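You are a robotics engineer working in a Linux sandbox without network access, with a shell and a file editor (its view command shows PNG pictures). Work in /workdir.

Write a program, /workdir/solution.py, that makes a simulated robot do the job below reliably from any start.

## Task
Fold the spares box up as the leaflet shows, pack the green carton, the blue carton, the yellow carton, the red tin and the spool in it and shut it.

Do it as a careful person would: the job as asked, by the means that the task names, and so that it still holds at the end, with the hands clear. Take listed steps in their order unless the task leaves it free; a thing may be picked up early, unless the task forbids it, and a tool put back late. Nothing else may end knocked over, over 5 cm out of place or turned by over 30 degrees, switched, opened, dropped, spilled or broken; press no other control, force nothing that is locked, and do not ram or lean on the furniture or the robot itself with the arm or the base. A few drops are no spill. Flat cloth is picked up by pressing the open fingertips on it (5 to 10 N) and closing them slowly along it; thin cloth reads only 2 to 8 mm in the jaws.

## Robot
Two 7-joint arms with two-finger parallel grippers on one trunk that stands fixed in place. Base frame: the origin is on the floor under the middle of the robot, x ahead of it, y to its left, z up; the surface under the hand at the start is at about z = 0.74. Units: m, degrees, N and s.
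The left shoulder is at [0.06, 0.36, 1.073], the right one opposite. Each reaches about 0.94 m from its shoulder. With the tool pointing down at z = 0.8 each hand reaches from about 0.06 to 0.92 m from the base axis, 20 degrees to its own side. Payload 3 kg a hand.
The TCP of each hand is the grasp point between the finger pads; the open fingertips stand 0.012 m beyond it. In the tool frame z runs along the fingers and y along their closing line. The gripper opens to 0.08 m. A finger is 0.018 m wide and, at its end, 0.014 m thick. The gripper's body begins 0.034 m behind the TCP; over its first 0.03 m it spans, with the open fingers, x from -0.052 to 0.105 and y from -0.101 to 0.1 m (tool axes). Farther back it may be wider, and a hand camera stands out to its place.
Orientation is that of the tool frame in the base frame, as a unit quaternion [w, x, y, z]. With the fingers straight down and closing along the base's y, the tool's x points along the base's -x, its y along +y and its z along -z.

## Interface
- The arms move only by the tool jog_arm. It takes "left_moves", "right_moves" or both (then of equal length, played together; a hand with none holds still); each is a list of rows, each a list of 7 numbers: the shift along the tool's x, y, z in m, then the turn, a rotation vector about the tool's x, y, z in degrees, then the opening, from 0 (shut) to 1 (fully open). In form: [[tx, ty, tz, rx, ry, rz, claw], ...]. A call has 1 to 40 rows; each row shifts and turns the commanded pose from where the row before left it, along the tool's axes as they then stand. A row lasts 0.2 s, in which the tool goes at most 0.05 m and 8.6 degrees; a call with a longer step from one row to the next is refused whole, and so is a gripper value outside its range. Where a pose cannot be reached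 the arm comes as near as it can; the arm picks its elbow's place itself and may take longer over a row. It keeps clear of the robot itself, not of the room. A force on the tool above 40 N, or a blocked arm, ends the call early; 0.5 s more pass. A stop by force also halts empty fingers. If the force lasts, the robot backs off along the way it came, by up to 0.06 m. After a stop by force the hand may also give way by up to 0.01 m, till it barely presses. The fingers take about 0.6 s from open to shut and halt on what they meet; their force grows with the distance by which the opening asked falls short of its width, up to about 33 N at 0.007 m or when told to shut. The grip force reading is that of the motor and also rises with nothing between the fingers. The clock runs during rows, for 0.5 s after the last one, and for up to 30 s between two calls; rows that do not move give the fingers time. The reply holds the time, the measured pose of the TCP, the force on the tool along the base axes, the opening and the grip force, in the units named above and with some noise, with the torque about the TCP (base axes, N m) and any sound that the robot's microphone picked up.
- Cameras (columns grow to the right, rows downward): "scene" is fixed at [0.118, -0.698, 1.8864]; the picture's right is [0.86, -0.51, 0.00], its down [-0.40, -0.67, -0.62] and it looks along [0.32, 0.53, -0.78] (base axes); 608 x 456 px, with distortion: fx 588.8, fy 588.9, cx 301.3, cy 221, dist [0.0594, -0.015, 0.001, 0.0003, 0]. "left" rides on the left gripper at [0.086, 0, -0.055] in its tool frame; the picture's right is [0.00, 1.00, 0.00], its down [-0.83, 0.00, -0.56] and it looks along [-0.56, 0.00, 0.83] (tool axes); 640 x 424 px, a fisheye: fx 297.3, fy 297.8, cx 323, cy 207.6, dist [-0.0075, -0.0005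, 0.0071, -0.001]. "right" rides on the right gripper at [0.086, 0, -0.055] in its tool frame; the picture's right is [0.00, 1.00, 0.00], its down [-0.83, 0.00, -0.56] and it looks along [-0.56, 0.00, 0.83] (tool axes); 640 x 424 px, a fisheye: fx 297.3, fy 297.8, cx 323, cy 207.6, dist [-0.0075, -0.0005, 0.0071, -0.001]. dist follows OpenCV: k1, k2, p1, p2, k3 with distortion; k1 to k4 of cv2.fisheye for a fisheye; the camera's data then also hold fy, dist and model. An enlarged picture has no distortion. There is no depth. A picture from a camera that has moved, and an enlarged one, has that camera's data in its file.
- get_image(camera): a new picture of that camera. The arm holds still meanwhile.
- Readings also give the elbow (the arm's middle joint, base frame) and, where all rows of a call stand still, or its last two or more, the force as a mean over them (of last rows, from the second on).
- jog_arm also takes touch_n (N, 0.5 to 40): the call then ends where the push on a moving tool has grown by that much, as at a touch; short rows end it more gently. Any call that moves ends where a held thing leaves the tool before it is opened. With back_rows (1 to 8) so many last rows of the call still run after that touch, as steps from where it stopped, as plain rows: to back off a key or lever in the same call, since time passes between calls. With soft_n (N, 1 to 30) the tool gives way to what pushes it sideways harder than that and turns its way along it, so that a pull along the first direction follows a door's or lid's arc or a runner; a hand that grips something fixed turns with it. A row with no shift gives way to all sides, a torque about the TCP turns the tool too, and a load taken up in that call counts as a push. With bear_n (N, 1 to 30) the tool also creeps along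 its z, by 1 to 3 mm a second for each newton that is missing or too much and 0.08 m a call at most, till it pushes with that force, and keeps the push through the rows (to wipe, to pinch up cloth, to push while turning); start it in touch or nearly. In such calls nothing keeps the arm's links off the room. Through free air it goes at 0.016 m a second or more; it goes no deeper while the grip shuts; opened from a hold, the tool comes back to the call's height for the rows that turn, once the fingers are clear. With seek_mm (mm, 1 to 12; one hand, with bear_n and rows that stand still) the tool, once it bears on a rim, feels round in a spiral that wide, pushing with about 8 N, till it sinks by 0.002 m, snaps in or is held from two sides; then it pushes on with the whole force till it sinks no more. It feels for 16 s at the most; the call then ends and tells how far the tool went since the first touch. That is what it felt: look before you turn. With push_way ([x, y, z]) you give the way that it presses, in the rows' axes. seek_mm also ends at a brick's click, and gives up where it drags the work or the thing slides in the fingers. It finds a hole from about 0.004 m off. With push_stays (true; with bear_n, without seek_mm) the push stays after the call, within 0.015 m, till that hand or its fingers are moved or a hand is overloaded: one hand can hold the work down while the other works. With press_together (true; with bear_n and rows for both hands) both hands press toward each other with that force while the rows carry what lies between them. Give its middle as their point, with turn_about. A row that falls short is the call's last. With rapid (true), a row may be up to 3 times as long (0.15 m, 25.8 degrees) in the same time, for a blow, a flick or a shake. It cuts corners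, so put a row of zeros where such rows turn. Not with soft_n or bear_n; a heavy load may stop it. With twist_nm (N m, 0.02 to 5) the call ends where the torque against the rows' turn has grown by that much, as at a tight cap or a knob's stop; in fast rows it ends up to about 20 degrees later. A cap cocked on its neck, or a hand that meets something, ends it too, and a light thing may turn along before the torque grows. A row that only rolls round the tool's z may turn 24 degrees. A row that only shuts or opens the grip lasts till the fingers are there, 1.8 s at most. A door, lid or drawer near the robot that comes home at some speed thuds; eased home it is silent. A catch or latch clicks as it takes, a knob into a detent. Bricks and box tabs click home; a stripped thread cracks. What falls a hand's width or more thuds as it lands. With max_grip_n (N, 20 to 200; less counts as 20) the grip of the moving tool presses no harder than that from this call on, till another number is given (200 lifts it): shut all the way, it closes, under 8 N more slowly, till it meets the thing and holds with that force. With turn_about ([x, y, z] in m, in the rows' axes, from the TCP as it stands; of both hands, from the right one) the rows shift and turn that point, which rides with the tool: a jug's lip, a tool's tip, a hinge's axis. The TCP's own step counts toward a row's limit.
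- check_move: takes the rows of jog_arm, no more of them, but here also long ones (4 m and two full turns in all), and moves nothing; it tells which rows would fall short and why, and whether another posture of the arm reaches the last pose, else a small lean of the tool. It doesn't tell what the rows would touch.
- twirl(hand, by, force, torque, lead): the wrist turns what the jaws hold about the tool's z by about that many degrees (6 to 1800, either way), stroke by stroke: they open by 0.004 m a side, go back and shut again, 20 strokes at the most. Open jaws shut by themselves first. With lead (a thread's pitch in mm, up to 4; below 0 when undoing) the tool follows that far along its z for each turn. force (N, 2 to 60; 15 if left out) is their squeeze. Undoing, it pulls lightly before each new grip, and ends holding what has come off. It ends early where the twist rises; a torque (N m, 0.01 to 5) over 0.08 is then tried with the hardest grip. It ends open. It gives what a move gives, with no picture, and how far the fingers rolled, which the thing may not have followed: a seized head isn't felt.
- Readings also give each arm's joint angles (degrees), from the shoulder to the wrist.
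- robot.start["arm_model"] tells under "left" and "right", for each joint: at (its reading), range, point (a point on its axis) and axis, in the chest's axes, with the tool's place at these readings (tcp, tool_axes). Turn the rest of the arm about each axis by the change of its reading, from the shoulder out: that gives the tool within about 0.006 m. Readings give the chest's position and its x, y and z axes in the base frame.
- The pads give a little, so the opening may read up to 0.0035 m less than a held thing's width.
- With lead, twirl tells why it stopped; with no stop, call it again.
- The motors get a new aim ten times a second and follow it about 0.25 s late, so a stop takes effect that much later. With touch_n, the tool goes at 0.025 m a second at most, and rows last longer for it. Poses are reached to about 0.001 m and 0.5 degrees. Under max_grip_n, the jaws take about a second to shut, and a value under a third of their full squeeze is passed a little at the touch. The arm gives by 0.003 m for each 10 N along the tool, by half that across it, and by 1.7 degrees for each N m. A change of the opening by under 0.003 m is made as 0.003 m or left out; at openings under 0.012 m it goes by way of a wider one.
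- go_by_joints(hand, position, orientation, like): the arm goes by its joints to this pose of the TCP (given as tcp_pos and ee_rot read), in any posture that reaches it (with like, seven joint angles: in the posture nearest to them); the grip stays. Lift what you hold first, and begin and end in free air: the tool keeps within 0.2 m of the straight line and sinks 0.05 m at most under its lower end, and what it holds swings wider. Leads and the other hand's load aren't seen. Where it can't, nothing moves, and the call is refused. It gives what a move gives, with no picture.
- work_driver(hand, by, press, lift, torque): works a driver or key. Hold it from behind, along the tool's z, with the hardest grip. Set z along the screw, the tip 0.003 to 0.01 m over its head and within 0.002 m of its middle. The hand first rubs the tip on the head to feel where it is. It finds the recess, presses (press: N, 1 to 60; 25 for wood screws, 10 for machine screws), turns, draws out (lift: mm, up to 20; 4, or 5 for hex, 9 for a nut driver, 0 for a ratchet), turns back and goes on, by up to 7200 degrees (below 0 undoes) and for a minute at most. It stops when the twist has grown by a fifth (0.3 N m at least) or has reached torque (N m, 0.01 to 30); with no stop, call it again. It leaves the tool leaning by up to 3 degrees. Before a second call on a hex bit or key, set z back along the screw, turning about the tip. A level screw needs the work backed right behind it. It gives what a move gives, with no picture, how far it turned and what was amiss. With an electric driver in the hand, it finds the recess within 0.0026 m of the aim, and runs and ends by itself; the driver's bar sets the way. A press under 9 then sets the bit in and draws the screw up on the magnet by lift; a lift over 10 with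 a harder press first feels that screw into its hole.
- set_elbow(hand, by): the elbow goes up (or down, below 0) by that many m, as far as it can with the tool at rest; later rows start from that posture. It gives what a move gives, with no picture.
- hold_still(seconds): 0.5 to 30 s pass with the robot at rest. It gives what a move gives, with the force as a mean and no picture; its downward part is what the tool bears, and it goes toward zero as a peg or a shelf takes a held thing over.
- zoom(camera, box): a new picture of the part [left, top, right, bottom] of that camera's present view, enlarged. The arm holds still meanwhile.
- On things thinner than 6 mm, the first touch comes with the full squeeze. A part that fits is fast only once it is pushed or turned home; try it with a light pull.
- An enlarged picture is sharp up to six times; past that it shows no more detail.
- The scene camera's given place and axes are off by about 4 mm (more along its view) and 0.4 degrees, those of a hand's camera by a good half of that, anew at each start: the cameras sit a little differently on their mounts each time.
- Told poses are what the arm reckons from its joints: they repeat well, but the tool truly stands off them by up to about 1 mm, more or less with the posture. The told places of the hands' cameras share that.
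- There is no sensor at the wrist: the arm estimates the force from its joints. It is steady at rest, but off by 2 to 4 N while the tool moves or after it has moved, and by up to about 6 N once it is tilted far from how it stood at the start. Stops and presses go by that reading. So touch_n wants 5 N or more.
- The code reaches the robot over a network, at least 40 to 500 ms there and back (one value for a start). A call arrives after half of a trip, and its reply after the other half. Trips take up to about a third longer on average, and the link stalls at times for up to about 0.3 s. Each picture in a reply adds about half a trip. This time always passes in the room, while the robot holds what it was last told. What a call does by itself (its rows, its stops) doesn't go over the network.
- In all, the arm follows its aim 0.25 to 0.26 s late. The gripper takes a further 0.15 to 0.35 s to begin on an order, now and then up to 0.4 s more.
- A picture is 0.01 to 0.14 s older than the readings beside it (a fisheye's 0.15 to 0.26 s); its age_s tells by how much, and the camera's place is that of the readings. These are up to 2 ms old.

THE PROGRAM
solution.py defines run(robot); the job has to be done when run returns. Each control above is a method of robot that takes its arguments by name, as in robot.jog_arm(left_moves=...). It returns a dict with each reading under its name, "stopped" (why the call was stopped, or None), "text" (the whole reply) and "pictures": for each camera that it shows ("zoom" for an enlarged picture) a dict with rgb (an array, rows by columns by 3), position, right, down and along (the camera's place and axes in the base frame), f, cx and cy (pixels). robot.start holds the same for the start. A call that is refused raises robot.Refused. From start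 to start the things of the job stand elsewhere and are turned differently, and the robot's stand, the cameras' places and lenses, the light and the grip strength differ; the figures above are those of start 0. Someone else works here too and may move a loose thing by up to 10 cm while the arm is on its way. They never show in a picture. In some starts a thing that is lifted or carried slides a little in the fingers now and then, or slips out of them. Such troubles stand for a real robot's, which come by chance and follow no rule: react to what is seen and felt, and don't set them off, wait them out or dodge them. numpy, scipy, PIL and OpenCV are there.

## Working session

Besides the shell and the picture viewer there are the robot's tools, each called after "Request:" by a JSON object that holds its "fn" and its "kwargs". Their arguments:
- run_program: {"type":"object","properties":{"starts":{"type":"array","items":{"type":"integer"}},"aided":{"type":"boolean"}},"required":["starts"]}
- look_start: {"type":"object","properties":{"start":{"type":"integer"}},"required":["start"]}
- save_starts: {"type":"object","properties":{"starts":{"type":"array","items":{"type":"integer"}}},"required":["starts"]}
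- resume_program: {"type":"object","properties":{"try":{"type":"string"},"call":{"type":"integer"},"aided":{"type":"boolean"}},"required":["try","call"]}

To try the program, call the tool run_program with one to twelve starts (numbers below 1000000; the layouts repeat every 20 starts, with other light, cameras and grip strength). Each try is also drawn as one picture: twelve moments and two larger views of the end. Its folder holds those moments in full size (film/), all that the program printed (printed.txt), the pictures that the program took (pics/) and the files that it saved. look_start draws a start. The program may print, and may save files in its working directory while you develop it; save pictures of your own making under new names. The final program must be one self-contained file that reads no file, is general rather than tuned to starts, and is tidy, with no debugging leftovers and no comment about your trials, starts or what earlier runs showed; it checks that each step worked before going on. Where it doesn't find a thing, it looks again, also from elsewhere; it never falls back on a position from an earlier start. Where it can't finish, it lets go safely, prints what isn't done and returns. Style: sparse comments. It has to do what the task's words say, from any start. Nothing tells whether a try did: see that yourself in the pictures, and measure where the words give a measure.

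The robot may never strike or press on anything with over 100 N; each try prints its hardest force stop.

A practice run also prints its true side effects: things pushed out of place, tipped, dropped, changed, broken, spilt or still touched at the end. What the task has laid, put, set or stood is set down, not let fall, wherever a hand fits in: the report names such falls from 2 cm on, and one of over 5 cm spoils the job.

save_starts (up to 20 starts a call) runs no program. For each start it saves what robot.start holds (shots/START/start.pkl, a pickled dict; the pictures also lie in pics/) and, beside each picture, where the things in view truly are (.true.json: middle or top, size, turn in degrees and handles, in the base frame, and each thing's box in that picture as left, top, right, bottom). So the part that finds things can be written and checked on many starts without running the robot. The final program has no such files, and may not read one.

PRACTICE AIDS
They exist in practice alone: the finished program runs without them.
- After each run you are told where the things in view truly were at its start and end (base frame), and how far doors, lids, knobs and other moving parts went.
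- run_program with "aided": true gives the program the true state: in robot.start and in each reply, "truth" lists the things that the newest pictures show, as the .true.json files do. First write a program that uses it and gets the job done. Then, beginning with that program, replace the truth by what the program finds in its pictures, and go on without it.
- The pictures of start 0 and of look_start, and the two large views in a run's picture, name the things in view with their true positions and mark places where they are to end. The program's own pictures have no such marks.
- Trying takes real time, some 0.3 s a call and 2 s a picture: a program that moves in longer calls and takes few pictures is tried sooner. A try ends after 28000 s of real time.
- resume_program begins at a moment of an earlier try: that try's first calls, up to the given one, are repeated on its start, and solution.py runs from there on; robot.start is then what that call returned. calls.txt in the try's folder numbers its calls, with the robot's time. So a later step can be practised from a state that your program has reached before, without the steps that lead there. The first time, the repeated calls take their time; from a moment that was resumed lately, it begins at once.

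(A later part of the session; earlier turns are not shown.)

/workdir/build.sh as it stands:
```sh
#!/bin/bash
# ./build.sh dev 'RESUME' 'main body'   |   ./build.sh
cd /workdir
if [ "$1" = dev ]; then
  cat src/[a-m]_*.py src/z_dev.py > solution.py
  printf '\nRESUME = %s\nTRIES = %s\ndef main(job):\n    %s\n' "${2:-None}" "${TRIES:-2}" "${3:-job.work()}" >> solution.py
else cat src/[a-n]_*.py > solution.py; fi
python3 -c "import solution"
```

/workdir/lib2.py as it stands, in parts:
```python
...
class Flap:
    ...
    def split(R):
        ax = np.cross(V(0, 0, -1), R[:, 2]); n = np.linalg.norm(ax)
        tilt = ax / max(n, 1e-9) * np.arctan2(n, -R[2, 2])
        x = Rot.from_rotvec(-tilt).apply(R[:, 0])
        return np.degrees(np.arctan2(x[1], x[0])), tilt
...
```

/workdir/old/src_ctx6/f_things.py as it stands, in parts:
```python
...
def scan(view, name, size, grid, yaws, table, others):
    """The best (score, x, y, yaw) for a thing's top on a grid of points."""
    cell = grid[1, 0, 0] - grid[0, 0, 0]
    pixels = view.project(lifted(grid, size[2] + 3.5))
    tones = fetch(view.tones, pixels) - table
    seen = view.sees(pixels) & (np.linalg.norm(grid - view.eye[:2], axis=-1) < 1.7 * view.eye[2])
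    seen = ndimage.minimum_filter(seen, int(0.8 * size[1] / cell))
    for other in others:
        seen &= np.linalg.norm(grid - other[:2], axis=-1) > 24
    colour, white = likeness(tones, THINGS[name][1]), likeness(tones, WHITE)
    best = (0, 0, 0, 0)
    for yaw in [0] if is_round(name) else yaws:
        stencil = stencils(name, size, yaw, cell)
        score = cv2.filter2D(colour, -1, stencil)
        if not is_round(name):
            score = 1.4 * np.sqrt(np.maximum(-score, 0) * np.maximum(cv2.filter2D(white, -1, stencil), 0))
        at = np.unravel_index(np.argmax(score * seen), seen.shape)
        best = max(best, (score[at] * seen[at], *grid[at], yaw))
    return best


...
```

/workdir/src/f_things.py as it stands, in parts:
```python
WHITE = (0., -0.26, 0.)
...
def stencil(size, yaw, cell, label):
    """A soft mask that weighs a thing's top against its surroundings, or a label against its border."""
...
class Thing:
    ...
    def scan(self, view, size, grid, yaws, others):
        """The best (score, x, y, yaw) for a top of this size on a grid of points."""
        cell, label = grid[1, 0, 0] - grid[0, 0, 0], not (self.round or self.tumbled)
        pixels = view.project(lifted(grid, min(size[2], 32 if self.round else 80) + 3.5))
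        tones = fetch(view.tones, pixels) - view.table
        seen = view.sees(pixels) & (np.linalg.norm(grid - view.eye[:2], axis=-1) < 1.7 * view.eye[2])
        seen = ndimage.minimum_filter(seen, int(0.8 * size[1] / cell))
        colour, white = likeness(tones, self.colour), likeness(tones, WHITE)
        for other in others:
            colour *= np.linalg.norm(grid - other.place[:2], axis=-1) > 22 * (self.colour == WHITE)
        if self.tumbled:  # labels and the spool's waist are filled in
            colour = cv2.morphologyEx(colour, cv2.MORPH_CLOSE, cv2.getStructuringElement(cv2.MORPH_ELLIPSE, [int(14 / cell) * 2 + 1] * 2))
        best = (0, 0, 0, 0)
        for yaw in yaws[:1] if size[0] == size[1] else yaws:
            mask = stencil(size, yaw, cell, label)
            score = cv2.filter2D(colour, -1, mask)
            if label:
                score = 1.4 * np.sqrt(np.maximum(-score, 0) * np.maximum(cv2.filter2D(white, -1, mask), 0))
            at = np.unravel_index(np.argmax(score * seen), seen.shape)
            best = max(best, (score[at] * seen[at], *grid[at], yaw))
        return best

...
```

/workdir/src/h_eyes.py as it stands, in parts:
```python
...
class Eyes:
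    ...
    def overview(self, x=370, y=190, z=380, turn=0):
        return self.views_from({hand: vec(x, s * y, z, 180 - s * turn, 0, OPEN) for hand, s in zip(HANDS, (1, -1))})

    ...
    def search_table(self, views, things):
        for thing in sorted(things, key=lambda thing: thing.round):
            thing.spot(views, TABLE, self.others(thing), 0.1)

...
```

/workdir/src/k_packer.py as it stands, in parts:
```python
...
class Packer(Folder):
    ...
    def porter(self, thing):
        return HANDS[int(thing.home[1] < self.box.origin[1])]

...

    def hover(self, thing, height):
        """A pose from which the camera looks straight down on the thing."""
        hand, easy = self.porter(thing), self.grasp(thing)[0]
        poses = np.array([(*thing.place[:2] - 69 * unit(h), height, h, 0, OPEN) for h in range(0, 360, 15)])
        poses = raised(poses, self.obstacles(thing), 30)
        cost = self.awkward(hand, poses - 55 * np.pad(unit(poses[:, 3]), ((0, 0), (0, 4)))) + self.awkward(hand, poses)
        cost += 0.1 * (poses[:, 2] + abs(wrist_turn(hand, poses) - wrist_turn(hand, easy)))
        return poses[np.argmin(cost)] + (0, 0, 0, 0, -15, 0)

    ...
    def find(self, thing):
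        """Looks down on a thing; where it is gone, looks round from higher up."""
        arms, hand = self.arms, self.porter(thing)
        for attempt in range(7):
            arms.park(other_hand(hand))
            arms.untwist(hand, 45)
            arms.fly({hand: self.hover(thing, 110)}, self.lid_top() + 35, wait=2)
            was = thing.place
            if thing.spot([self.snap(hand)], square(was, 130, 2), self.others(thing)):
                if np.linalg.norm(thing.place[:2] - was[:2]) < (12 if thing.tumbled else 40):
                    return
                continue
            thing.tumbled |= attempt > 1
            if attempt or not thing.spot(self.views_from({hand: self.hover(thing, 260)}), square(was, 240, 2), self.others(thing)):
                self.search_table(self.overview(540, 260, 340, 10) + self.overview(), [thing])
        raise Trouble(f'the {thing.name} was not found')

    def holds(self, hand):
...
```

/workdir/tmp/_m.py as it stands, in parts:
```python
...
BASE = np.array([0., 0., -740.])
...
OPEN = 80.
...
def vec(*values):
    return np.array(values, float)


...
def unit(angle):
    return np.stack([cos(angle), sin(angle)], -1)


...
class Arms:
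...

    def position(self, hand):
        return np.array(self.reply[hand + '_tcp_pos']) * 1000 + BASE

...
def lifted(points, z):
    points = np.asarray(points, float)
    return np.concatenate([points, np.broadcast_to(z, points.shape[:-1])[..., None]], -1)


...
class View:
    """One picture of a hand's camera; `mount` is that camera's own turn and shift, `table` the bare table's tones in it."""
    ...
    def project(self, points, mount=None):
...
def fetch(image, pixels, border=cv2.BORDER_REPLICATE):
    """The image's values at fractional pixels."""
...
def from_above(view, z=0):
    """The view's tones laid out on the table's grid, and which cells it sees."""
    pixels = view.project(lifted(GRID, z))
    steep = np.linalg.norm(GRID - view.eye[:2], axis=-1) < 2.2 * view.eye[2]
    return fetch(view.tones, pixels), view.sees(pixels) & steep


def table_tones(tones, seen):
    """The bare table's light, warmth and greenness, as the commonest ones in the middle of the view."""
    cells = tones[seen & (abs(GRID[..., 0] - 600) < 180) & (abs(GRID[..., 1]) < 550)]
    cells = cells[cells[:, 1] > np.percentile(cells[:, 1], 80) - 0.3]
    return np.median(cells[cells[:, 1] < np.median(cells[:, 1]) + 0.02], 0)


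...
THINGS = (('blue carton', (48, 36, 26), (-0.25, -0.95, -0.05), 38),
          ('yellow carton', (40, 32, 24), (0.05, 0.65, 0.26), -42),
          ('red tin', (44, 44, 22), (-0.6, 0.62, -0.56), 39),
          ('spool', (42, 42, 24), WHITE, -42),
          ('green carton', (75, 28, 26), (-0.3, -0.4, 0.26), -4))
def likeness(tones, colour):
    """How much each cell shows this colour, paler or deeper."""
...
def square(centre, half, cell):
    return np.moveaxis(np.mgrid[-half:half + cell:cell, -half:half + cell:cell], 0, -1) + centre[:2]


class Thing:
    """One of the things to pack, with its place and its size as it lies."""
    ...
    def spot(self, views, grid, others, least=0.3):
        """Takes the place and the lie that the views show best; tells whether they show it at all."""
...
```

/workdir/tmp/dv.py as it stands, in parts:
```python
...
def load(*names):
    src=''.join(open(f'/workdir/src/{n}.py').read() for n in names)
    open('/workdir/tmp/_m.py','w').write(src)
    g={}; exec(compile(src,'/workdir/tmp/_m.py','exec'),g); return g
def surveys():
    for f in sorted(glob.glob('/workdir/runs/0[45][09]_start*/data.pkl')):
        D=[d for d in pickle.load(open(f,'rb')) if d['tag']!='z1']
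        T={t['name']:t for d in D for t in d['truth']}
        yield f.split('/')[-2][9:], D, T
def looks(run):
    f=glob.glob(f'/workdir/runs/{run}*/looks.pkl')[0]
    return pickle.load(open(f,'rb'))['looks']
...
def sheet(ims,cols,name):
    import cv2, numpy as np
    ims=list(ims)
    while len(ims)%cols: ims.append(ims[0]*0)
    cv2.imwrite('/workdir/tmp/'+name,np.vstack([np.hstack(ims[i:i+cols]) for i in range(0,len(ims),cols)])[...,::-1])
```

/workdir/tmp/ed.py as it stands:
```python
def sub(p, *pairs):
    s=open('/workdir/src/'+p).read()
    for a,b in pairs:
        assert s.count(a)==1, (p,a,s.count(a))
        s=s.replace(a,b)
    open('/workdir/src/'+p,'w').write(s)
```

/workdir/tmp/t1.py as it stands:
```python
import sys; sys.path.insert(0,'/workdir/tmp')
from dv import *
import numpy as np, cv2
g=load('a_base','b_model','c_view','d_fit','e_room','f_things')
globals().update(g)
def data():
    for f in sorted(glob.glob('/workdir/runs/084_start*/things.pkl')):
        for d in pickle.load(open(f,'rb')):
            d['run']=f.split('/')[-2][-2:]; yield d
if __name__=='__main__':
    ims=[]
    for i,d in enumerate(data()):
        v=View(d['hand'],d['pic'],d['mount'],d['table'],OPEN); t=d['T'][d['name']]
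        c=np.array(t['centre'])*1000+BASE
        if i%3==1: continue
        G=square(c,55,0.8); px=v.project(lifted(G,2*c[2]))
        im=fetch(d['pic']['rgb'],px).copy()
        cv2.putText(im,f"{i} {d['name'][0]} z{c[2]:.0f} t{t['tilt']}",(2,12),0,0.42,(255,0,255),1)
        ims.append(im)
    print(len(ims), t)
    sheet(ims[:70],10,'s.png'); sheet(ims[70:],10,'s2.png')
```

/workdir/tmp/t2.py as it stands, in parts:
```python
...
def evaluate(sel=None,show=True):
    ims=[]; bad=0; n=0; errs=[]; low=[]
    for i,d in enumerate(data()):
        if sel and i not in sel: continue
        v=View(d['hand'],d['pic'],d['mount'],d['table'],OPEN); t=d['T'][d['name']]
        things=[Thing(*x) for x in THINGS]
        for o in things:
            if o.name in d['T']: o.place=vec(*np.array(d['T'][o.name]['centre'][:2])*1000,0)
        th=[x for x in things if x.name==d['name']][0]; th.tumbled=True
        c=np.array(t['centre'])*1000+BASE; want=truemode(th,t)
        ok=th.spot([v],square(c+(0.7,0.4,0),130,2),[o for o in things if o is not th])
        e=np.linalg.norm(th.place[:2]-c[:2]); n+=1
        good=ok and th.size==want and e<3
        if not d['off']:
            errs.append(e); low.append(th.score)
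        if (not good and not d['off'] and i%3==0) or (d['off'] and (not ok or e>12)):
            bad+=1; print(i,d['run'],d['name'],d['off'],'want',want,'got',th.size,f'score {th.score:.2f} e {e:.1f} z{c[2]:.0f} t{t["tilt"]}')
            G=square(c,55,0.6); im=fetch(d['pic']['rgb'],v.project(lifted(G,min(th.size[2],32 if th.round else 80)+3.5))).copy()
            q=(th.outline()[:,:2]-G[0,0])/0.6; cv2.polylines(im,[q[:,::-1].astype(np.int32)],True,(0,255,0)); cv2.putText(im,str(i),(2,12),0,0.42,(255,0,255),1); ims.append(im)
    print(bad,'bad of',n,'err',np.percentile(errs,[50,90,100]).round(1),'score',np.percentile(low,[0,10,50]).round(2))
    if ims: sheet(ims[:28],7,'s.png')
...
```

View /workdir/tmp/s2.png

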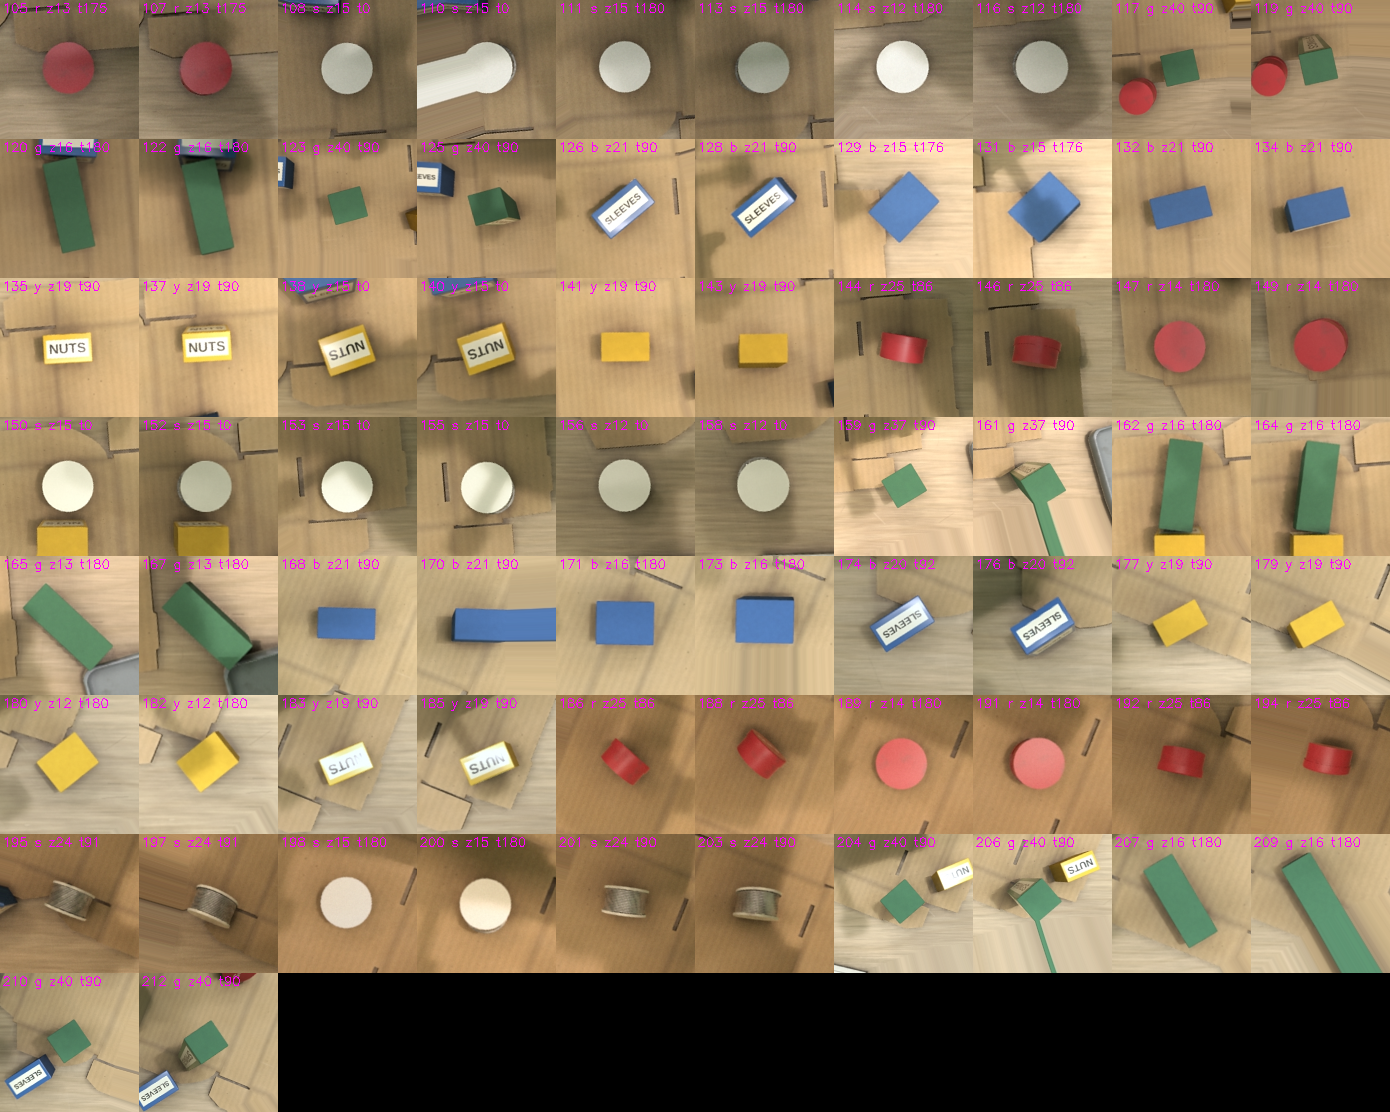

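```bash
cd /workdir && cat > tmp/t3.py <<'EOF'
from t1 import *
def finds():
    for f in sorted(glob.glob('/workdir/runs/08[1-4]_start*/looks.pkl')):
        for l in pickle.load(open(f,'rb'))['looks']:
            if l['tag'][0]=='find':
                hand,pic=l['pics'][-1]
                if np.array(pic['position'])[2]*1000-740>230: continue
                yield dict(run=f.split('/')[-2],call=l['call'],name=l['tag'][1],hand=hand,pic=pic,mount=l['mounts'][hand],table=l['table'][hand],T=l['T'],was=l['was'])
if __name__=='__main__':
    ims=[]
    for i,d in enumerate(finds()):
        v=View(d['hand'],d['pic'],d['mount'],d['table'],OPEN); t=d['T'][d['name']]
        things=[Thing(*x) for x in THINGS]
        for o in things:
            if o.name in d['T']: o.place=vec(*np.array(d['T'][o.name]['centre'][:2])*1000,0)
        th=[x for x in things if x.name==d['name']][0]
        c=np.array(t['centre'])*1000+BASE; s=''
        for tumbled in ((0,1) if t['tilt']<10 else (1,)):
            th.tumbled=bool(tumbled); th.size=th.upright; th.place=vec(0,0,0)
            ok=th.spot([v],square(c+(0.7,0.4,0),130,2),[o for o in things if o is not th])
            e=np.linalg.norm(th.place[:2]-c[:2]); s+=f' | {th.size} {th.score:.2f} e{e:.1f}'
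            if th.score<0.5 or e>3.2: s+=' <<<'
        if '<' in s or len(sys.argv)>1: print(i,d['run'],d['call'],d['name'],f'z{c[2]:.0f} t{t["tilt"]}',s)
        G=square(c,55,0.8); im=fetch(d['pic']['rgb'],v.project(lifted(G,2*c[2]))).copy()
        cv2.putText(im,f"{i} z{c[2]:.0f} t{t['tilt']}",(2,12),0,0.42,(255,0,255),1); ims.append(im)
    sheet(ims[:70],10,'s.png')
EOF
cd tmp && python3 t3.py; cat ../runs/083*/printed.txt
```

```text
0 081_start47 395 blue carton z17 t0  | (48, 36, 26) 0.97 e1.0 | (36, 26, 48) 0.42 e6.4 <<<
1 081_start47 412 yellow carton z16 t0  | (40, 32, 24) 0.68 e1.6 | (40, 32, 24) 0.29 e809.3 <<<
6 082_start48 409 blue carton z17 t0  | (48, 36, 26) 0.71 e1.4 | (36, 26, 48) 0.36 e7.0 <<<
9 082_start48 463 yellow carton z16 t0  | (40, 32, 24) 0.46 e1.1 <<< | (40, 32, 24) 0.25 e594.6 <<<
17 082_start48 603 red tin z14 t0  | (44, 44, 22) 0.47 e2.2 <<< | (44, 44, 22) 0.91 e2.2
18 082_start48 606 spool z16 t0  | (42, 42, 24) 0.50 e2.5 | (42, 42, 24) 0.45 e2.5 <<<
22 082_start48 655 spool z16 t180  | (42, 42, 24) 0.50 e1.9 <<<
24 082_start48 703 red tin z14 t0  | (44, 44, 22) 0.37 e1.2 <<< | (44, 44, 22) 0.92 e1.2
26 082_start48 709 green carton z17 t0  | (75, 28, 26) 0.58 e1.2 | (28, 26, 75) 0.38 e12.6 <<<
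27 082_start48 733 green carton z13 t0  | (75, 28, 26) 0.60 e1.3 | (75, 28, 26) 0.47 e1.1 <<<
29 082_start48 756 red tin z14 t0  | (44, 44, 22) 0.37 e0.8 <<< | (44, 44, 22) 0.89 e0.8
32 083_start49 405 blue carton z17 t0  | (48, 36, 26) 0.77 e0.7 | (36, 26, 48) 0.32 e6.9 <<<
34 083_start49 462 blue carton z17 t0  | (48, 36, 26) 0.73 e0.7 | (36, 26, 48) 0.31 e8.8 <<<
35 084_start48 12 blue carton z17 t0  | (48, 36, 26) 0.71 e1.2 | (36, 26, 48) 0.39 e6.9 <<<
36 084_start48 64 yellow carton z16 t0  | (40, 32, 24) 0.43 e1.1 <<< | (40, 32, 24) 0.25 e594.6 <<<
40 084_start49 12 blue carton z17 t0  | (48, 36, 26) 0.76 e1.1 | (36, 26, 48) 0.37 e8.0 <<<
41 084_start49 26 yellow carton z16 t0  | (40, 32, 24) 0.45 e1.5 <<< | (40, 32, 24) 0.19 e912.8 <<<
44 084_start49 182 green carton z17 t0  | (75, 28, 26) 0.79 e2.2 | (28, 26, 75) 0.58 e8.3 <<<
45 084_start50 12 blue carton z17 t0  | (48, 36, 26) 0.83 e2.7 | (36, 26, 48) 0.47 e6.4 <<<
46 084_start50 64 yellow carton z16 t0  | (40, 32, 24) 0.72 e2.3 | (40, 32, 24) 0.29 e755.7 <<<
47 084_start50 116 red tin z15 t0  | (44, 44, 22) 0.42 e1.8 <<< | (44, 44, 22) 0.86 e1.8
49 084_start50 220 green carton z17 t0  | (75, 28, 26) 0.36 e1.4 <<< | (28, 26, 75) 0.47 e14.1 <<<
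50 084_start51 12 blue carton z17 t0  | (48, 36, 26) 0.67 e1.7 | (48, 36, 26) 0.31 e1.9 <<<
51 084_start51 64 yellow carton z16 t0  | (40, 32, 24) 0.40 e1.3 <<< | (40, 32, 24) 0.18 e811.9 <<<
55 084_start52 12 blue carton z17 t0  | (48, 36, 26) 0.74 e1.6 | (36, 26, 48) 0.33 e6.2 <<<
56 084_start52 64 yellow carton z16 t0  | (40, 32, 24) 0.63 e0.9 | (40, 32, 24) 0.26 e740.7 <<<
59 084_start52 220 green carton z17 t0  | (75, 28, 26) 0.74 e0.2 | (28, 26, 75) 0.49 e26.2 <<<
DROP blue carton [  74. -281.   61.] 0
pack: dropped
426 find blue carton 1 score 0.50 (48, 36, 26) local [  81. -280.    0.] err [1.1 0.9] 2 z31 tilt55
solution.py:1681: RuntimeWarning: invalid value encountered in divide
  n = rng.choice(len(poses), p=(poses[:, 2] > 55) / np.sum(poses[:, 2] > 55)); lean = -rng.choice([0, 20, 50, 70])
CRASH ValueError('Probabilities contain NaN') [('stow', 1458), ('put_back', 1445), ('carry', 1681), ('numpy.random._generator.Generator.choice', 890)]
```

View /workdir/tmp/s.png

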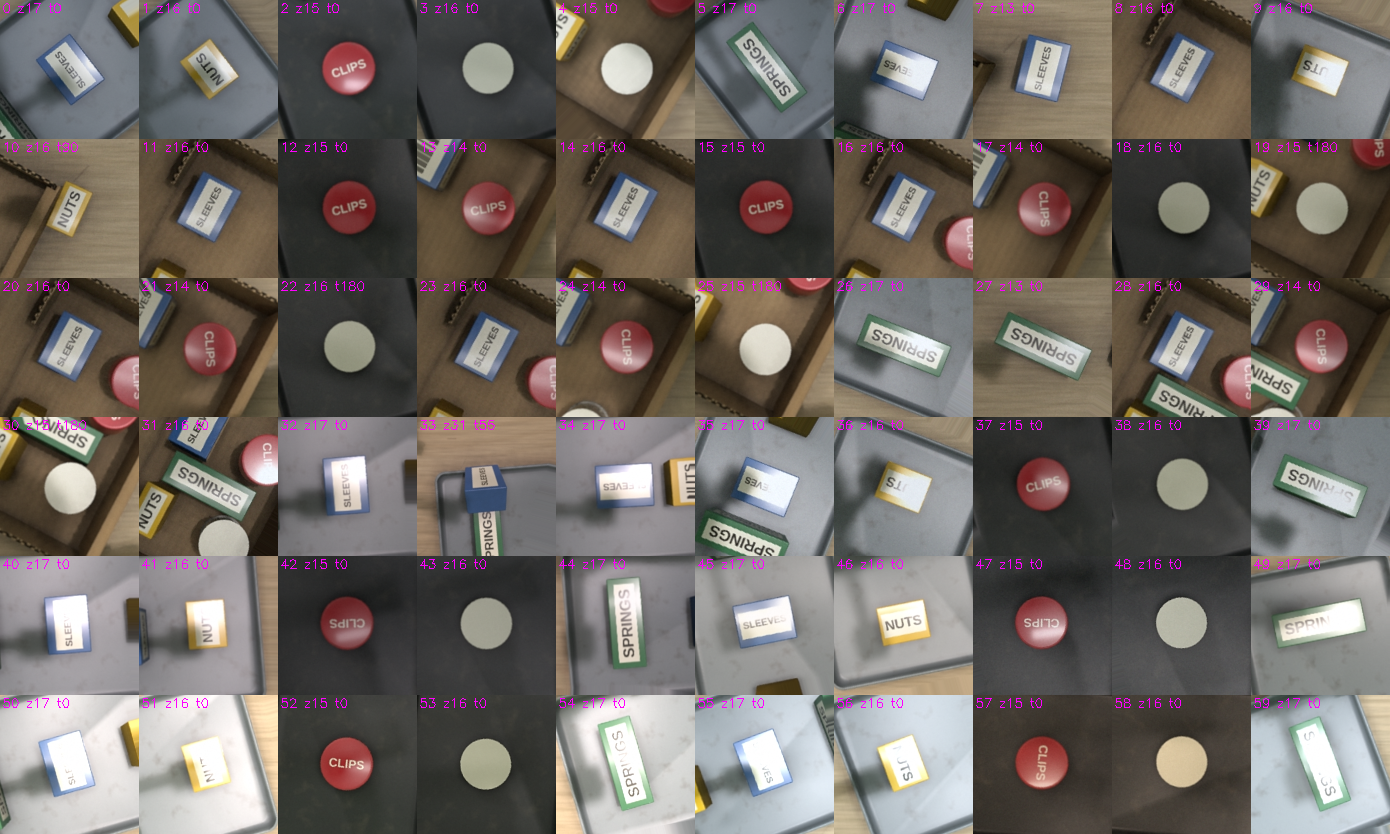

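```bash
cd /workdir && cat > tmp/e.py <<'EOF'
from ed import sub
sub('f_things.py',
("""        cell, label = grid[1, 0, 0] - grid[0, 0, 0], not (self.round or self.tumbled)
""","""        cell = grid[1, 0, 0] - grid[0, 0, 0]
"""),
("""        if self.tumbled:  # labels and the spool's waist are filled in
            colour = cv2.morphologyEx(colour, cv2.MORPH_CLOSE, cv2.getStructuringElement(cv2.MORPH_ELLIPSE, [int(14 / cell) * 2 + 1] * 2))
""","""        if self.round:  # lettering and the spool's waist are filled in
            disc = cv2.getStructuringElement(cv2.MORPH_ELLIPSE, [int((14 if self.tumbled else 5) / cell) * 2 + 1] * 2)
            colour = cv2.morphologyEx(colour, cv2.MORPH_CLOSE, disc)
"""),
("""            mask = stencil(size, yaw, cell, label)
            score = cv2.filter2D(colour, -1, mask)
            if label:
                score = 1.4 * np.sqrt(np.maximum(-score, 0) * np.maximum(cv2.filter2D(white, -1, mask), 0))
""","""            score = 0
            if self.round or self.tumbled:
                score = cv2.filter2D(colour, -1, stencil(size, yaw, cell, False))
            if not self.round and size[0] == self.upright[0]:
                mask = stencil(size, yaw, cell, True)
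                border, label = (np.maximum(cv2.filter2D(image, -1, mask), 0) for image in (-colour, white))
                score = np.maximum(score, 1.4 * np.sqrt(border * label))
"""))
EOF
cd tmp && python3 e.py && python3 t3.py && python3 t2.py
```

```text
9 082_start48 463 yellow carton z16 t0  | (40, 32, 24) 0.46 e1.1 <<< | (40, 32, 24) 0.46 e1.1 <<<
18 082_start48 606 spool z16 t0  | (42, 42, 24) 0.48 e2.5 <<< | (42, 42, 24) 0.45 e2.5 <<<
22 082_start48 655 spool z16 t180  | (42, 42, 24) 0.50 e1.9 <<<
24 082_start48 703 red tin z14 t0  | (44, 44, 22) 0.42 e1.2 <<< | (44, 44, 22) 0.92 e1.2
29 082_start48 756 red tin z14 t0  | (44, 44, 22) 0.43 e0.8 <<< | (44, 44, 22) 0.89 e0.8
33 083_start49 426 blue carton z31 t55  | (48, 36, 26) 0.51 e21.2 <<<
36 084_start48 64 yellow carton z16 t0  | (40, 32, 24) 0.43 e1.1 <<< | (40, 32, 24) 0.43 e1.1 <<<
41 084_start49 26 yellow carton z16 t0  | (40, 32, 24) 0.45 e1.5 <<< | (40, 32, 24) 0.45 e1.5 <<<
47 084_start50 116 red tin z15 t0  | (44, 44, 22) 0.45 e1.8 <<< | (44, 44, 22) 0.86 e1.8
49 084_start50 220 green carton z17 t0  | (75, 28, 26) 0.36 e1.4 <<< | (75, 28, 26) 0.36 e1.4 <<<
51 084_start51 64 yellow carton z16 t0  | (40, 32, 24) 0.40 e1.3 <<< | (40, 24, 32) 0.40 e4.4 <<<
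38 48 green carton 45 want (28, 26, 75) got (75, 28, 26) score 0.14 e 0.0 z40 t90
39 48 green carton 0 want (75, 26, 28) got (75, 28, 26) score 0.66 e 0.8 z16 t180
72 49 green carton 0 want (75, 26, 28) got (75, 28, 26) score 0.97 e 1.6 z16 t0
78 49 green carton 0 want (75, 26, 28) got (75, 28, 26) score 0.60 e 2.3 z16 t180
120 50 green carton 0 want (75, 26, 28) got (75, 28, 26) score 0.67 e 3.0 z16 t180
162 51 green carton 0 want (75, 26, 28) got (75, 28, 26) score 0.68 e 0.6 z16 t180
191 52 red tin 45 want (44, 44, 22) got (44, 44, 22) score 0.25 e 0.0 z14 t180
207 52 green carton 0 want (75, 26, 28) got (75, 28, 26) score 0.85 e 1.7 z16 t180
8 bad of 213 err [1.6 2.3 3.2] score [0.31 0.63 0.83]
```

```bash
cd /workdir && cat > tmp/e.py <<'EOF'
from ed import sub
sub('f_things.py',
("""            disc = cv2.getStructuringElement(cv2.MORPH_ELLIPSE, [int((14 if self.tumbled else 5) / cell) * 2 + 1] * 2)
""","""            disc = cv2.getStructuringElement(cv2.MORPH_ELLIPSE, [int(14 / cell) * 2 + 1] * 2)
"""))
sub('k_packer.py',
("""    def hover(self, thing, height):
        \"\"\"A pose from which the camera looks straight down on the thing.\"\"\"
""","""    def hover(self, thing, height, aside=0):
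        \"\"\"A pose from which the camera looks straight down on the thing, or from beside its glare.\"\"\"
"""),
("- 69 * unit(h), height","- (69 - aside) * unit(h), height"),
("""        arms, hand = self.arms, self.porter(thing)
        for attempt in range(7):
""","""        arms, hand, aside = self.arms, self.porter(thing), 0
        for attempt in range(7):
"""),
("self.hover(thing, 110)}","self.hover(thing, 110, aside)}"),
("""                self.search_table(self.overview(540, 260, 340, 10) + self.overview(), [thing])
""","""                self.search_table(self.overview(540, 260, 340, 10) + self.overview(), [thing])
            aside = 45 * (not aside and np.linalg.norm(thing.place[:2] - was[:2]) < 25)
"""))
EOF
cd tmp && python3 e.py; ls; cat v6.py | head -40; cat ../src/e_room.py
```

```text
_m.py
dv.py
e.py
ed.py
hand.png
hand.py
k1.py
k2.py
leaf.png
main_probe.txt
ori.py
p1.py
rect.png
rect.py
s.png
s2.png
scenes0.png
scenes1.png
t1.py
t2.py
t3.py
top.py
tops.png
tr.sh
v.png
v1.py
v10.py
v11.py
v12.py
v13.py
v14.py
v15.py
v16.py
v2.py
v20.py
v21.py
v3.py
v4.py
v5.py
v6.py
v7.py
v8.py
v9.py
x_drag.py
z2.py
zone.py
from dv import *
globals().update(load('a_base','b_model','c_view','d_fit','f_things'))
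np.set_printoptions(precision=1,suppress=True,linewidth=200)
G=np.stack(np.meshgrid(np.arange(260,950,2.5),np.arange(-700,700,2.5),indexing='ij'),-1)
for n,D,T in surveys():
    mounts={h:np.zeros(6) for h in HANDS}; V=[View(d['hand'],d['pic'],mounts[d['hand']]) for d in D]
    b=T['spares box']; f=calibrate(V,Frame((b['centre'][0]*1000,b['centre'][1]*1000,b['yaw']),1),mounts)
    ref={v.hand:table_tones(*from_above(v)) for v in V[:2]}; o=n; t0=time.time()
    for name in THINGS:
        t=T[name]; c=np.array(t['centre'])*1000+BASE
        R=[spot(v,name,G,ref[v.hand]) for v in V[:4]]
        e=[np.linalg.norm(r[1][:2]-c[:2]) for r in R]; i=int(np.argmax([r[0] for r in R]))
        o+=' | %.2f(%.2f) %.1f %s'%(R[i][0],max([r[0] for r,x in zip(R,e) if x>15]+[0]),e[i],'' if is_round(name) else '%.0f'%wrap(R[i][1][2]-t['yaw'],180))
    print(o,round(time.time()-t0,1),'dl %.2f'%(table_tones(*from_above(V[4]))[0]-ref['left'][0]))


class Room:
    """Where the table's near edge runs, and how much room there is round trays and taller things."""

    def __init__(self, views, things):
        busy, seen, rise = 0, 0, 0
        for view in views:
            tones, sees = from_above(view)
            light, warmth, green = np.moveaxis(tones - table_tones(tones, sees), -1, 0)
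            wood = (light > -0.9) & (abs(warmth - 0.06) < 0.23) & (abs(green) < 0.09)
            busy, seen = busy + (sees & ~wood), seen + sees
            rise = rise + (np.roll(light, -1, 0) - np.roll(light, 1, 0)) * np.roll(sees, 1, 0) * np.roll(sees, -1, 0)
        ys = np.arange(-400, 400, 8.)
        lines = [(x, slope) for x in np.arange(160, 600, 2.) for slope in np.linspace(-0.1, 0.1, 21)]
        self.edge = max(lines, key=lambda line: np.mean(np.minimum(self.read(rise, np.stack([line[0] + line[1] * ys, ys], -1)), 1)))
        taken = (2 * busy > seen) & (self.support(GRID) > 6)
        taken = ndimage.binary_fill_holes(ndimage.binary_opening(taken, np.ones((2, 2))))
        labels = ndimage.label(taken)[0]
        trays = [labels[tuple(np.round((place[:2] - GRID[0, 0]) / CELL).astype(int))] for place in things]
        self.low, self.tall = self.distances(taken), self.distances(taken & ~np.isin(labels, trays))

    @staticmethod
    def distances(mask):
        if not mask.any():
            return np.full(mask.shape, 500.)
        return (ndimage.distance_transform_edt(~mask) - ndimage.distance_transform_edt(mask) - 0.5 + mask) * CELL

    @staticmethod
    def read(chart, points):
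        return fetch(chart.astype(np.float32), ((points - GRID[0, 0]) / CELL)[..., ::-1])

    def support(self, points):
        return points[..., 0] - self.edge[0] - self.edge[1] * points[..., 1]

    def clearance(self, points):
        """Room to spare at these points; tall things lean away, and low ones are passed over."""
        height = points[..., 2]
        over_low = self.read(self.low, points[..., :2]) + 100 * (height > 38)
        return np.minimum(over_low, self.read(self.tall, points[..., :2]) + 0.3 * height)
```

```bash
cd /workdir && cat > tmp/t4.py <<'EOF'
from t1 import *
TABLE = np.stack(np.meshgrid(np.arange(240, 950, 2.5), np.arange(-720, 720, 2.5), indexing='ij'), -1)
for n,D,T in surveys():
    V=[View(d['hand'],d['pic'],np.zeros(6),np.zeros(3,np.float32),OPEN) for d in D[:4]]
    ref={v.hand:table_tones(*from_above(v)) for v in V[:2]}
    for v in V: v.table=ref[v.hand].astype(np.float32)
    things=[Thing(*x) for x in THINGS]; o=n; t0=time.time()
    for th in sorted(things,key=lambda t:t.round):
        th.spot(V,TABLE,[x for x in things if x is not th],0.1)
        c=np.array(T[th.name]['centre'])*1000+BASE
        e=np.linalg.norm(th.place[:2]-c[:2])
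        o+=f' | {th.score:.2f} e{e:.0f}'+(' <<<' if e>8 else '')
    print(o,round(time.time()-t0,1),flush=True)
EOF
cd tmp && python3 t3.py && python3 t4.py
```

```text
9 082_start48 463 yellow carton z16 t0  | (40, 32, 24) 0.46 e1.1 <<< | (40, 32, 24) 0.46 e1.1 <<<
18 082_start48 606 spool z16 t0  | (42, 42, 24) 0.45 e2.5 <<< | (42, 42, 24) 0.45 e2.5 <<<
22 082_start48 655 spool z16 t180  | (42, 42, 24) 0.50 e1.9 <<<
33 083_start49 426 blue carton z31 t55  | (48, 36, 26) 0.51 e21.2 <<<
36 084_start48 64 yellow carton z16 t0  | (40, 32, 24) 0.43 e1.1 <<< | (40, 32, 24) 0.43 e1.1 <<<
41 084_start49 26 yellow carton z16 t0  | (40, 32, 24) 0.45 e1.5 <<< | (40, 32, 24) 0.45 e1.5 <<<
49 084_start50 220 green carton z17 t0  | (75, 28, 26) 0.36 e1.4 <<< | (75, 28, 26) 0.36 e1.4 <<<
51 084_start51 64 yellow carton z16 t0  | (40, 32, 24) 0.40 e1.3 <<< | (40, 24, 32) 0.40 e4.4 <<<
24 | 1.32 e2 | 1.09 e3 | 1.29 e2 | 0.89 e3 | 0.60 e1 3.9
21 | 1.32 e2 | 1.11 e1 | 1.25 e3 | 0.85 e4 | 0.60 e3 3.8
22 | 1.24 e5 | 1.19 e4 | 1.29 e4 | 0.95 e3 | 0.61 e3 3.8
26 | 1.11 e1 | 1.12 e2 | 1.16 e4 | 0.84 e5 | 0.62 e8 3.8
29 | 1.15 e2 | 0.61 e3 | 1.12 e1 | 0.78 e2 | 0.63 e1 3.8
30 | 1.45 e5 | 1.30 e6 | 1.21 e5 | 0.85 e6 | 0.62 e12 <<< 3.8
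33 | 1.12 e7 | 0.97 e9 <<< | 1.15 e7 | 0.94 e3 | 0.68 e3 3.9
34 | 1.14 e3 | 0.95 e3 | 1.17 e2 | 0.83 e2 | 0.64 e2 3.9
36 | 1.21 e2 | 1.10 e3 | 1.16 e3 | 0.99 e1 | 0.61 e2 4.0
37 | 1.38 e2 | 1.18 e2 | 1.21 e3 | 0.89 e1 | 0.66 e14 <<< 3.9
39 | 1.28 e2 | 1.01 e1 | 1.19 e3 | 1.04 e4 | 0.70 e5 3.9
```

```bash
cd /workdir && cat > tmp/t5.py <<'EOF'
from t1 import *
TABLE = np.stack(np.meshgrid(np.arange(240, 950, 2.5), np.arange(-720, 720, 2.5), indexing='ij'), -1)
for n,D,T in surveys():
    V=[View(d['hand'],d['pic'],np.zeros(6),np.zeros(3,np.float32),OPEN) for d in D[:4]]
    ref={v.hand:table_tones(*from_above(v)) for v in V[:2]}
    for v in V: v.table=ref[v.hand].astype(np.float32)
    things=[Thing(*x) for x in THINGS]; o=n
    for th in things: th.place=vec(*np.array(T[th.name]['centre'][:2])*1000,0)
    sp=things[3]; fake=[]
    for dx in (-20,0,20):
        for dy in (-20,0,20):
            f=Thing(*THINGS[0]); f.place=sp.place+(dx,dy,0); fake.append(f)
    sp.spot(V,TABLE,[x for x in things if x is not sp]+fake,0.0)
    print(n,round(float(sp.score),2),sp.place.round(), T['spool']['centre'])
EOF
cd tmp && python3 t5.py
```

```text
24 0.41 [771. 171.  -9.] [0.487, -0.263, 0.756]
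21 0.46 [878.  70.  -9.] [0.583, -0.434, 0.756]
22 0.41 [661. 306.  -9.] [0.431, -0.214, 0.756]
26 0.41 [814.  55.  -9.] [0.718, -0.455, 0.756]
29 0.39 [826.  98.  -9.] [0.588, -0.321, 0.756]
30 0.41 [779. 179.  -9.] [0.442, -0.341, 0.756]
33 0.44 [ 754. -166.   -9.] [0.508, -0.345, 0.756]
34 0.38 [715.  34.  -9.] [0.513, -0.351, 0.756]
36 0.42 [ 851. -239.   -9.] [0.455, -0.251, 0.756]
37 0.4 [815. 115.  -9.] [0.516, -0.447, 0.756]
39 0.42 [788. 148.  -9.] [0.437, -0.468, 0.756]
```

```bash
cd /workdir && cat > tmp/e.py <<'EOF'
from ed import sub
sub('f_things.py',
("""        if self.round:  # lettering and the spool's waist are filled in
""","""        if self.round and (self.tumbled or self.colour != WHITE):  # lettering and the spool's waist are filled in
"""))
EOF
cd tmp && python3 e.py && python3 t4.py | cut -c1-8,58- && python3 t5.py | cut -c1-10 | tr '\n' ' '; cd .. && ./build.sh dev '("079_start49",397)' 'job.drop_test(3)'
```

```text
24 | 1.3
21 | 1.3
22 | 1.2
26 | 1.1
29 | 1.1
30 | 1.4 3.9
33 | 1.13.9
34 | 1.1
36 | 1.2
37 | 1.3
39 | 1.2
24 0.42 [9 21 0.45 [8 22 0.41 [6 26 0.41 [8 29 0.43 [8 30 0.42 [7 33 0.48 [8 34 0.45 [9 36 0.43 [7 37 0.42 [8 39 0.44 [7 
```

```bash
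cd /workdir/tmp && python3 t4.py | awk -F'|' '{print $1,$6}' | tr '\n' ';'; cat > t6.py <<'EOF'
from t1 import *
ims=[]
for n,D,T in list(surveys())[:8]:
    V=[View(d['hand'],d['pic'],np.zeros(6),np.zeros(3,np.float32),OPEN) for d in D[:4]]
    ref={v.hand:table_tones(*from_above(v)) for v in V[:2]}
    c=np.array(T['spool']['centre'])*1000+BASE
    for v in V:
        if v.hand!='right': continue
        G=square(c,60,1.); px=v.project(lifted(G,27.5)); im=fetch(v.picture['rgb'],px).copy()
        tn=fetch(v.tones,px)-ref[v.hand]; lk=likeness(tn.astype(np.float32),WHITE)
        print(n,tn[55:65,55:65].mean((0,1)).round(2),end=' ')
        ims+= [im, np.repeat((np.clip(lk,0,1.27)*200).astype(np.uint8)[...,None],3,2)]
sheet(ims,8,'s.png')
EOF
python3 t6.py
```

```text
24   0.65 e1 3.7;21   0.66 e3 3.7;22   0.68 e3 3.8;26   0.73 e5 3.8;29   0.68 e1 3.9;30   0.72 e12 <<< 3.8;33   0.73 e3 3.8;34   0.74 e2 3.7;36   0.65 e1 3.8;37   0.70 e1 3.7;39   0.77 e5 3.7;24 [ 0.25 -0.21 -0.  ] 24 [ 0.36 -0.22 -0.01] 21 [ 0.4  -0.22 -0.  ] 21 [ 0.34 -0.21 -0.  ] 22 [ 0.45 -0.23 -0.02] 22 [ 0.45 -0.24 -0.02] 26 [ 0.22 -0.2   0.  ] 26 [ 0.32 -0.21 -0.  ] 29 [ 0.21 -0.22 -0.  ] 29 [ 0.17 -0.26 -0.01] 30 [ 0.28 -0.21 -0.01] 30 [ 0.13 -0.22 -0.01] 33 [ 0.28 -0.21 -0.01] 33 [ 0.15 -0.21 -0.  ] 34 [ 0.21 -0.21 -0.01] 34 [ 0.13 -0.2  -0.  ] 
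```

View /workdir/tmp/s.png

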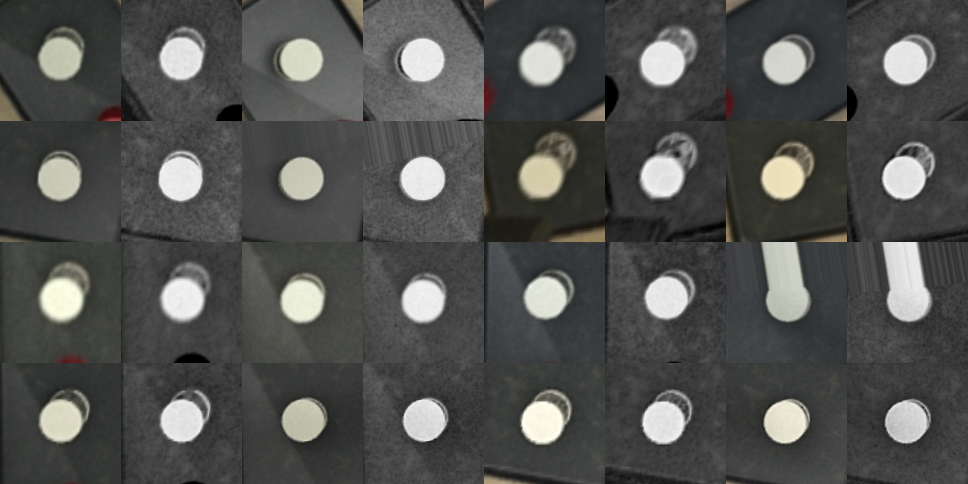

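Request:
{"fn": "resume_program", "kwargs": {"try": "079_start49", "call": 397, "aided": true}}

```text
start 49: the program ran to its end; ended at 1808 s after 482 calls; force stops 0; side effects: sp sleeves was dropped, not set down; blue carton was let fall 6 cm into its place; picture: runs/085_start49/film.png
truly, at the start (base frame, m): spares box middle [0.661, 0.051, 0.741], turned 179.0 degrees; green carton middle [0.774, 0.349, 0.757], turned -175.0 degrees; spares box inside top [0.661, 0.049, 0.743], turned 179.0 degrees; blue carton middle [0.767, 0.429, 0.757], turned -175.0 degrees; yellow carton middle [0.761, 0.504, 0.756], turned -175.0 degrees; red tin middle [0.688, -0.319, 0.755], turned -89.0 degrees; spool middle [0.588, -0.321, 0.756], turned -89.0 degrees; spares box right lid wing middle [0.555, -0.127, 0.741], turned to 0.0 degrees (shut 90.0, open 0.0); spares box lid flap middle [0.657, -0.207, 0.741], turned to 0.0 degrees (shut 90.0, open 0.0); spares box lid middle [0.658, -0.126, 0.741], turned to -0.0 degrees (shut 90.0, open 0.0); black spares tray middle [0.638, -0.32, 0.747], turned -89.0 degrees; spares box right back ear middle [0.547, -0.038, 0.741], turned to 0.0 degrees (shut 90.0, open 0.0); spares box back wall middle [0.66, -0.04, 0.741], turned to -0.0 degrees (shut 90.0, open 0.0); spares box right front ear middle [0.55, 0.145, 0.741], turned to -0.0 degrees (shut 90.0, open 0.0); spares box left lid wing middle [0.761, -0.13, 0.741], turned to 0.0 degrees (shut 90.0, open 0.0); spares box inner wall middle [0.663, 0.191, 0.741], turned to -0.0 degrees (shut 90.0, open 0.0)
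truly, at the end (base frame, m): spares box middle [0.661, 0.06, 0.741], turned 152.0 degrees; green carton middle [0.774, 0.349, 0.757], turned -175.0 degrees; spares box inside top [0.66, 0.059, 0.743], turned 152.0 degrees; blue carton middle [0.629, 0.099, 0.756], turned 156.0 degrees; yellow carton middle [0.761, 0.504, 0.756], turned -175.0 degrees; red tin middle [0.688, -0.319, 0.755], turned -89.0 degrees; spool middle [0.588, -0.321, 0.756], turned -89.0 degrees; spares box wall top middle [0.692, 0.119, 0.785], turned to 89.0 degrees (shut 90.0, open 0.0); spares box right side middle [0.581, 0.103, 0.763], turned to 91.8 degrees (shut 90.0, open 0.0); spares box inner wall middle [0.691, 0.115, 0.764], turned to 90.1 degrees (shut 90.0, open 0.0); spares box front wall middle [0.694, 0.121, 0.763], turned to 89.3 degrees (shut 90.0, open 0.0); spares box right back ear middle [0.571, 0.033, 0.762], turned to 87.5 degrees (shut 90.0, open 0.0); spares box right lid wing middle [0.518, -0.02, 0.826], turned to 85.9 degrees (shut 90.0, open 0.0); spares box back wall middle [0.62, -0.016, 0.754], turned to 34.5 degrees (shut 90.0, open 0.0); spares box left side middle [0.742, 0.017, 0.763], turned to 89.0 degrees (shut 90.0, open 0.0); spares box left back ear middle [0.688, -0.032, 0.763], turned to 83.6 degrees (shut 90.0, open 0.0)
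truly, parts that move: spares box right lid wing turns from 90 (shut) to 0 (open) degrees: 0 at the start, 0 to 86 on the way, 85.9 at the end; spares box lid flap turns from 90 (shut) to 0 (open) degrees: 0 at the start, 0 to 52.1 on the way, 52 at the end; spares box lid turns from 90 (shut) to 0 (open) degrees: -0 at the start, -0 to 12.5 on the way, 12.3 at the end; spares box right back ear turns from 90 (shut) to 0 (open) degrees: 0 at the start, 0 to 87.5 on the way, 87.5 at the end; spares box back wall turns from 90 (shut) to 0 (open) degrees: -0 at the start, -0 to 34.8 on the way, 34.5 at the end; spares box right front ear turns from 90 (shut) to 0 (open) degrees: -0 at the start, -0 to -0 on the way, -0 at the end; spares box left lid wing turns from 90 (shut) to 0 (open) degrees: 0 at the start, 0 to 86.8 on the way, 86.8 at the end; spares box inner wall turns from 90 (shut) to 0 (open) degrees: -0 at the start, -0 to 90.1 on the way, 90.1 at the end
 blue carton was missed
604 find blue carton 1 score 0.86 (48, 36, 26) local [ 47. -19.   0.] err [-1.2 -0.5] -2 z16 tilt0
pack: the blue carton was missed
619 find blue carton 1 score 0.87 (48, 36, 26) local [ 47. -19.   0.] err [-1.2 -0.6] -2 z16 tilt0
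pack: the blue carton was missed
634 find blue carton 1 score 0.86 (48, 36, 26) local [ 47. -19.   0.] err [-1.2 -0.4] -2 z16 tilt0
pack: the blue carton was missed
651 find blue carton 1 score 0.84 (48, 36, 26) local [ 47. -19.   0.] err [-1.7 -0.5] -2 z16 tilt0
pack: the blue carton was missed
666 find blue carton 1 score 0.87 (48, 36, 26) local [ 47. -19.   0.] err [-1.7 -0.5] -2 z16 tilt0
pack: the blue carton was missed
681 find blue carton 1 score 0.83 (48, 36, 26) local [ 47. -19.   0.] err [-1.8 -0.5] -2 z16 tilt0
pack: the blue carton was missed
696 find blue carton 1 score 0.83 (48, 36, 26) local [ 47. -19.   0.] err [-1.4 -0.6] -2 z16 tilt0
pack: the blue carton was missed
713 find blue carton 1 score 0.82 (48, 36, 26) local [ 47. -19.   0.] err [-1.7  0.3] -2 z16 tilt0
pack: the blue carton was missed
728 find blue carton 1 score 0.87 (48, 36, 26) local [ 47. -19.   0.] err [-1.4  0.2] -2 z16 tilt0
pack: the blue carton was missed
743 find blue carton 1 score 0.80 (48, 36, 26) local [ 47. -19.   0.] err [-0.9  0.3] -2 z16 tilt0
pack: the blue carton was missed
758 find blue carton 1 score 0.85 (48, 36, 26) local [ 47. -19.   0.] err [-1.7  0.3] -2 z16 tilt0
pack: the blue carton was missed
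773 find blue carton 1 score 0.84 (48, 36, 26) local [ 47. -19.   0.] err [-1.6  0.2] -2 z16 tilt0
pack: the blue carton was missed
790 find blue carton 1 score 0.85 (48, 36, 26) local [ 47. -19.   0.] err [-1.1  0.2] -2 z16 tilt0
pack: the blue carton was missed
805 find blue carton 1 score 0.79 (48, 36, 26) local [ 47. -19.   0.] err [-1.7  0. ] -2 z16 tilt0
pack: the blue carton was missed
820 find blue carton 1 score 0.83 (48, 36, 26) local [ 47. -19.   0.] err [-1.5  0.4] -2 z16 tilt0
pack: the blue carton was missed
835 find blue carton 1 score 0.85 (48, 36, 26) local [ 47. -19.   0.] err [-1.6  0.1] -2 z16 tilt0
pack: the blue carton was missed
850 find blue carton 1 score 0.85 (48, 36, 26) local [ 47. -19.   0.] err [-1.   0.1] -2 z16 tilt0
pack: the blue carton was missed
870 find blue carton 1 score 0.87 (48, 36, 26) local [ 47. -19.   0.] err [-1.8  0. ] -2 z16 tilt0
pack: the blue carton was missed
GAVE UP could not pack the blue carton, the yellow carton, the red tin, the spool, the green carton
```

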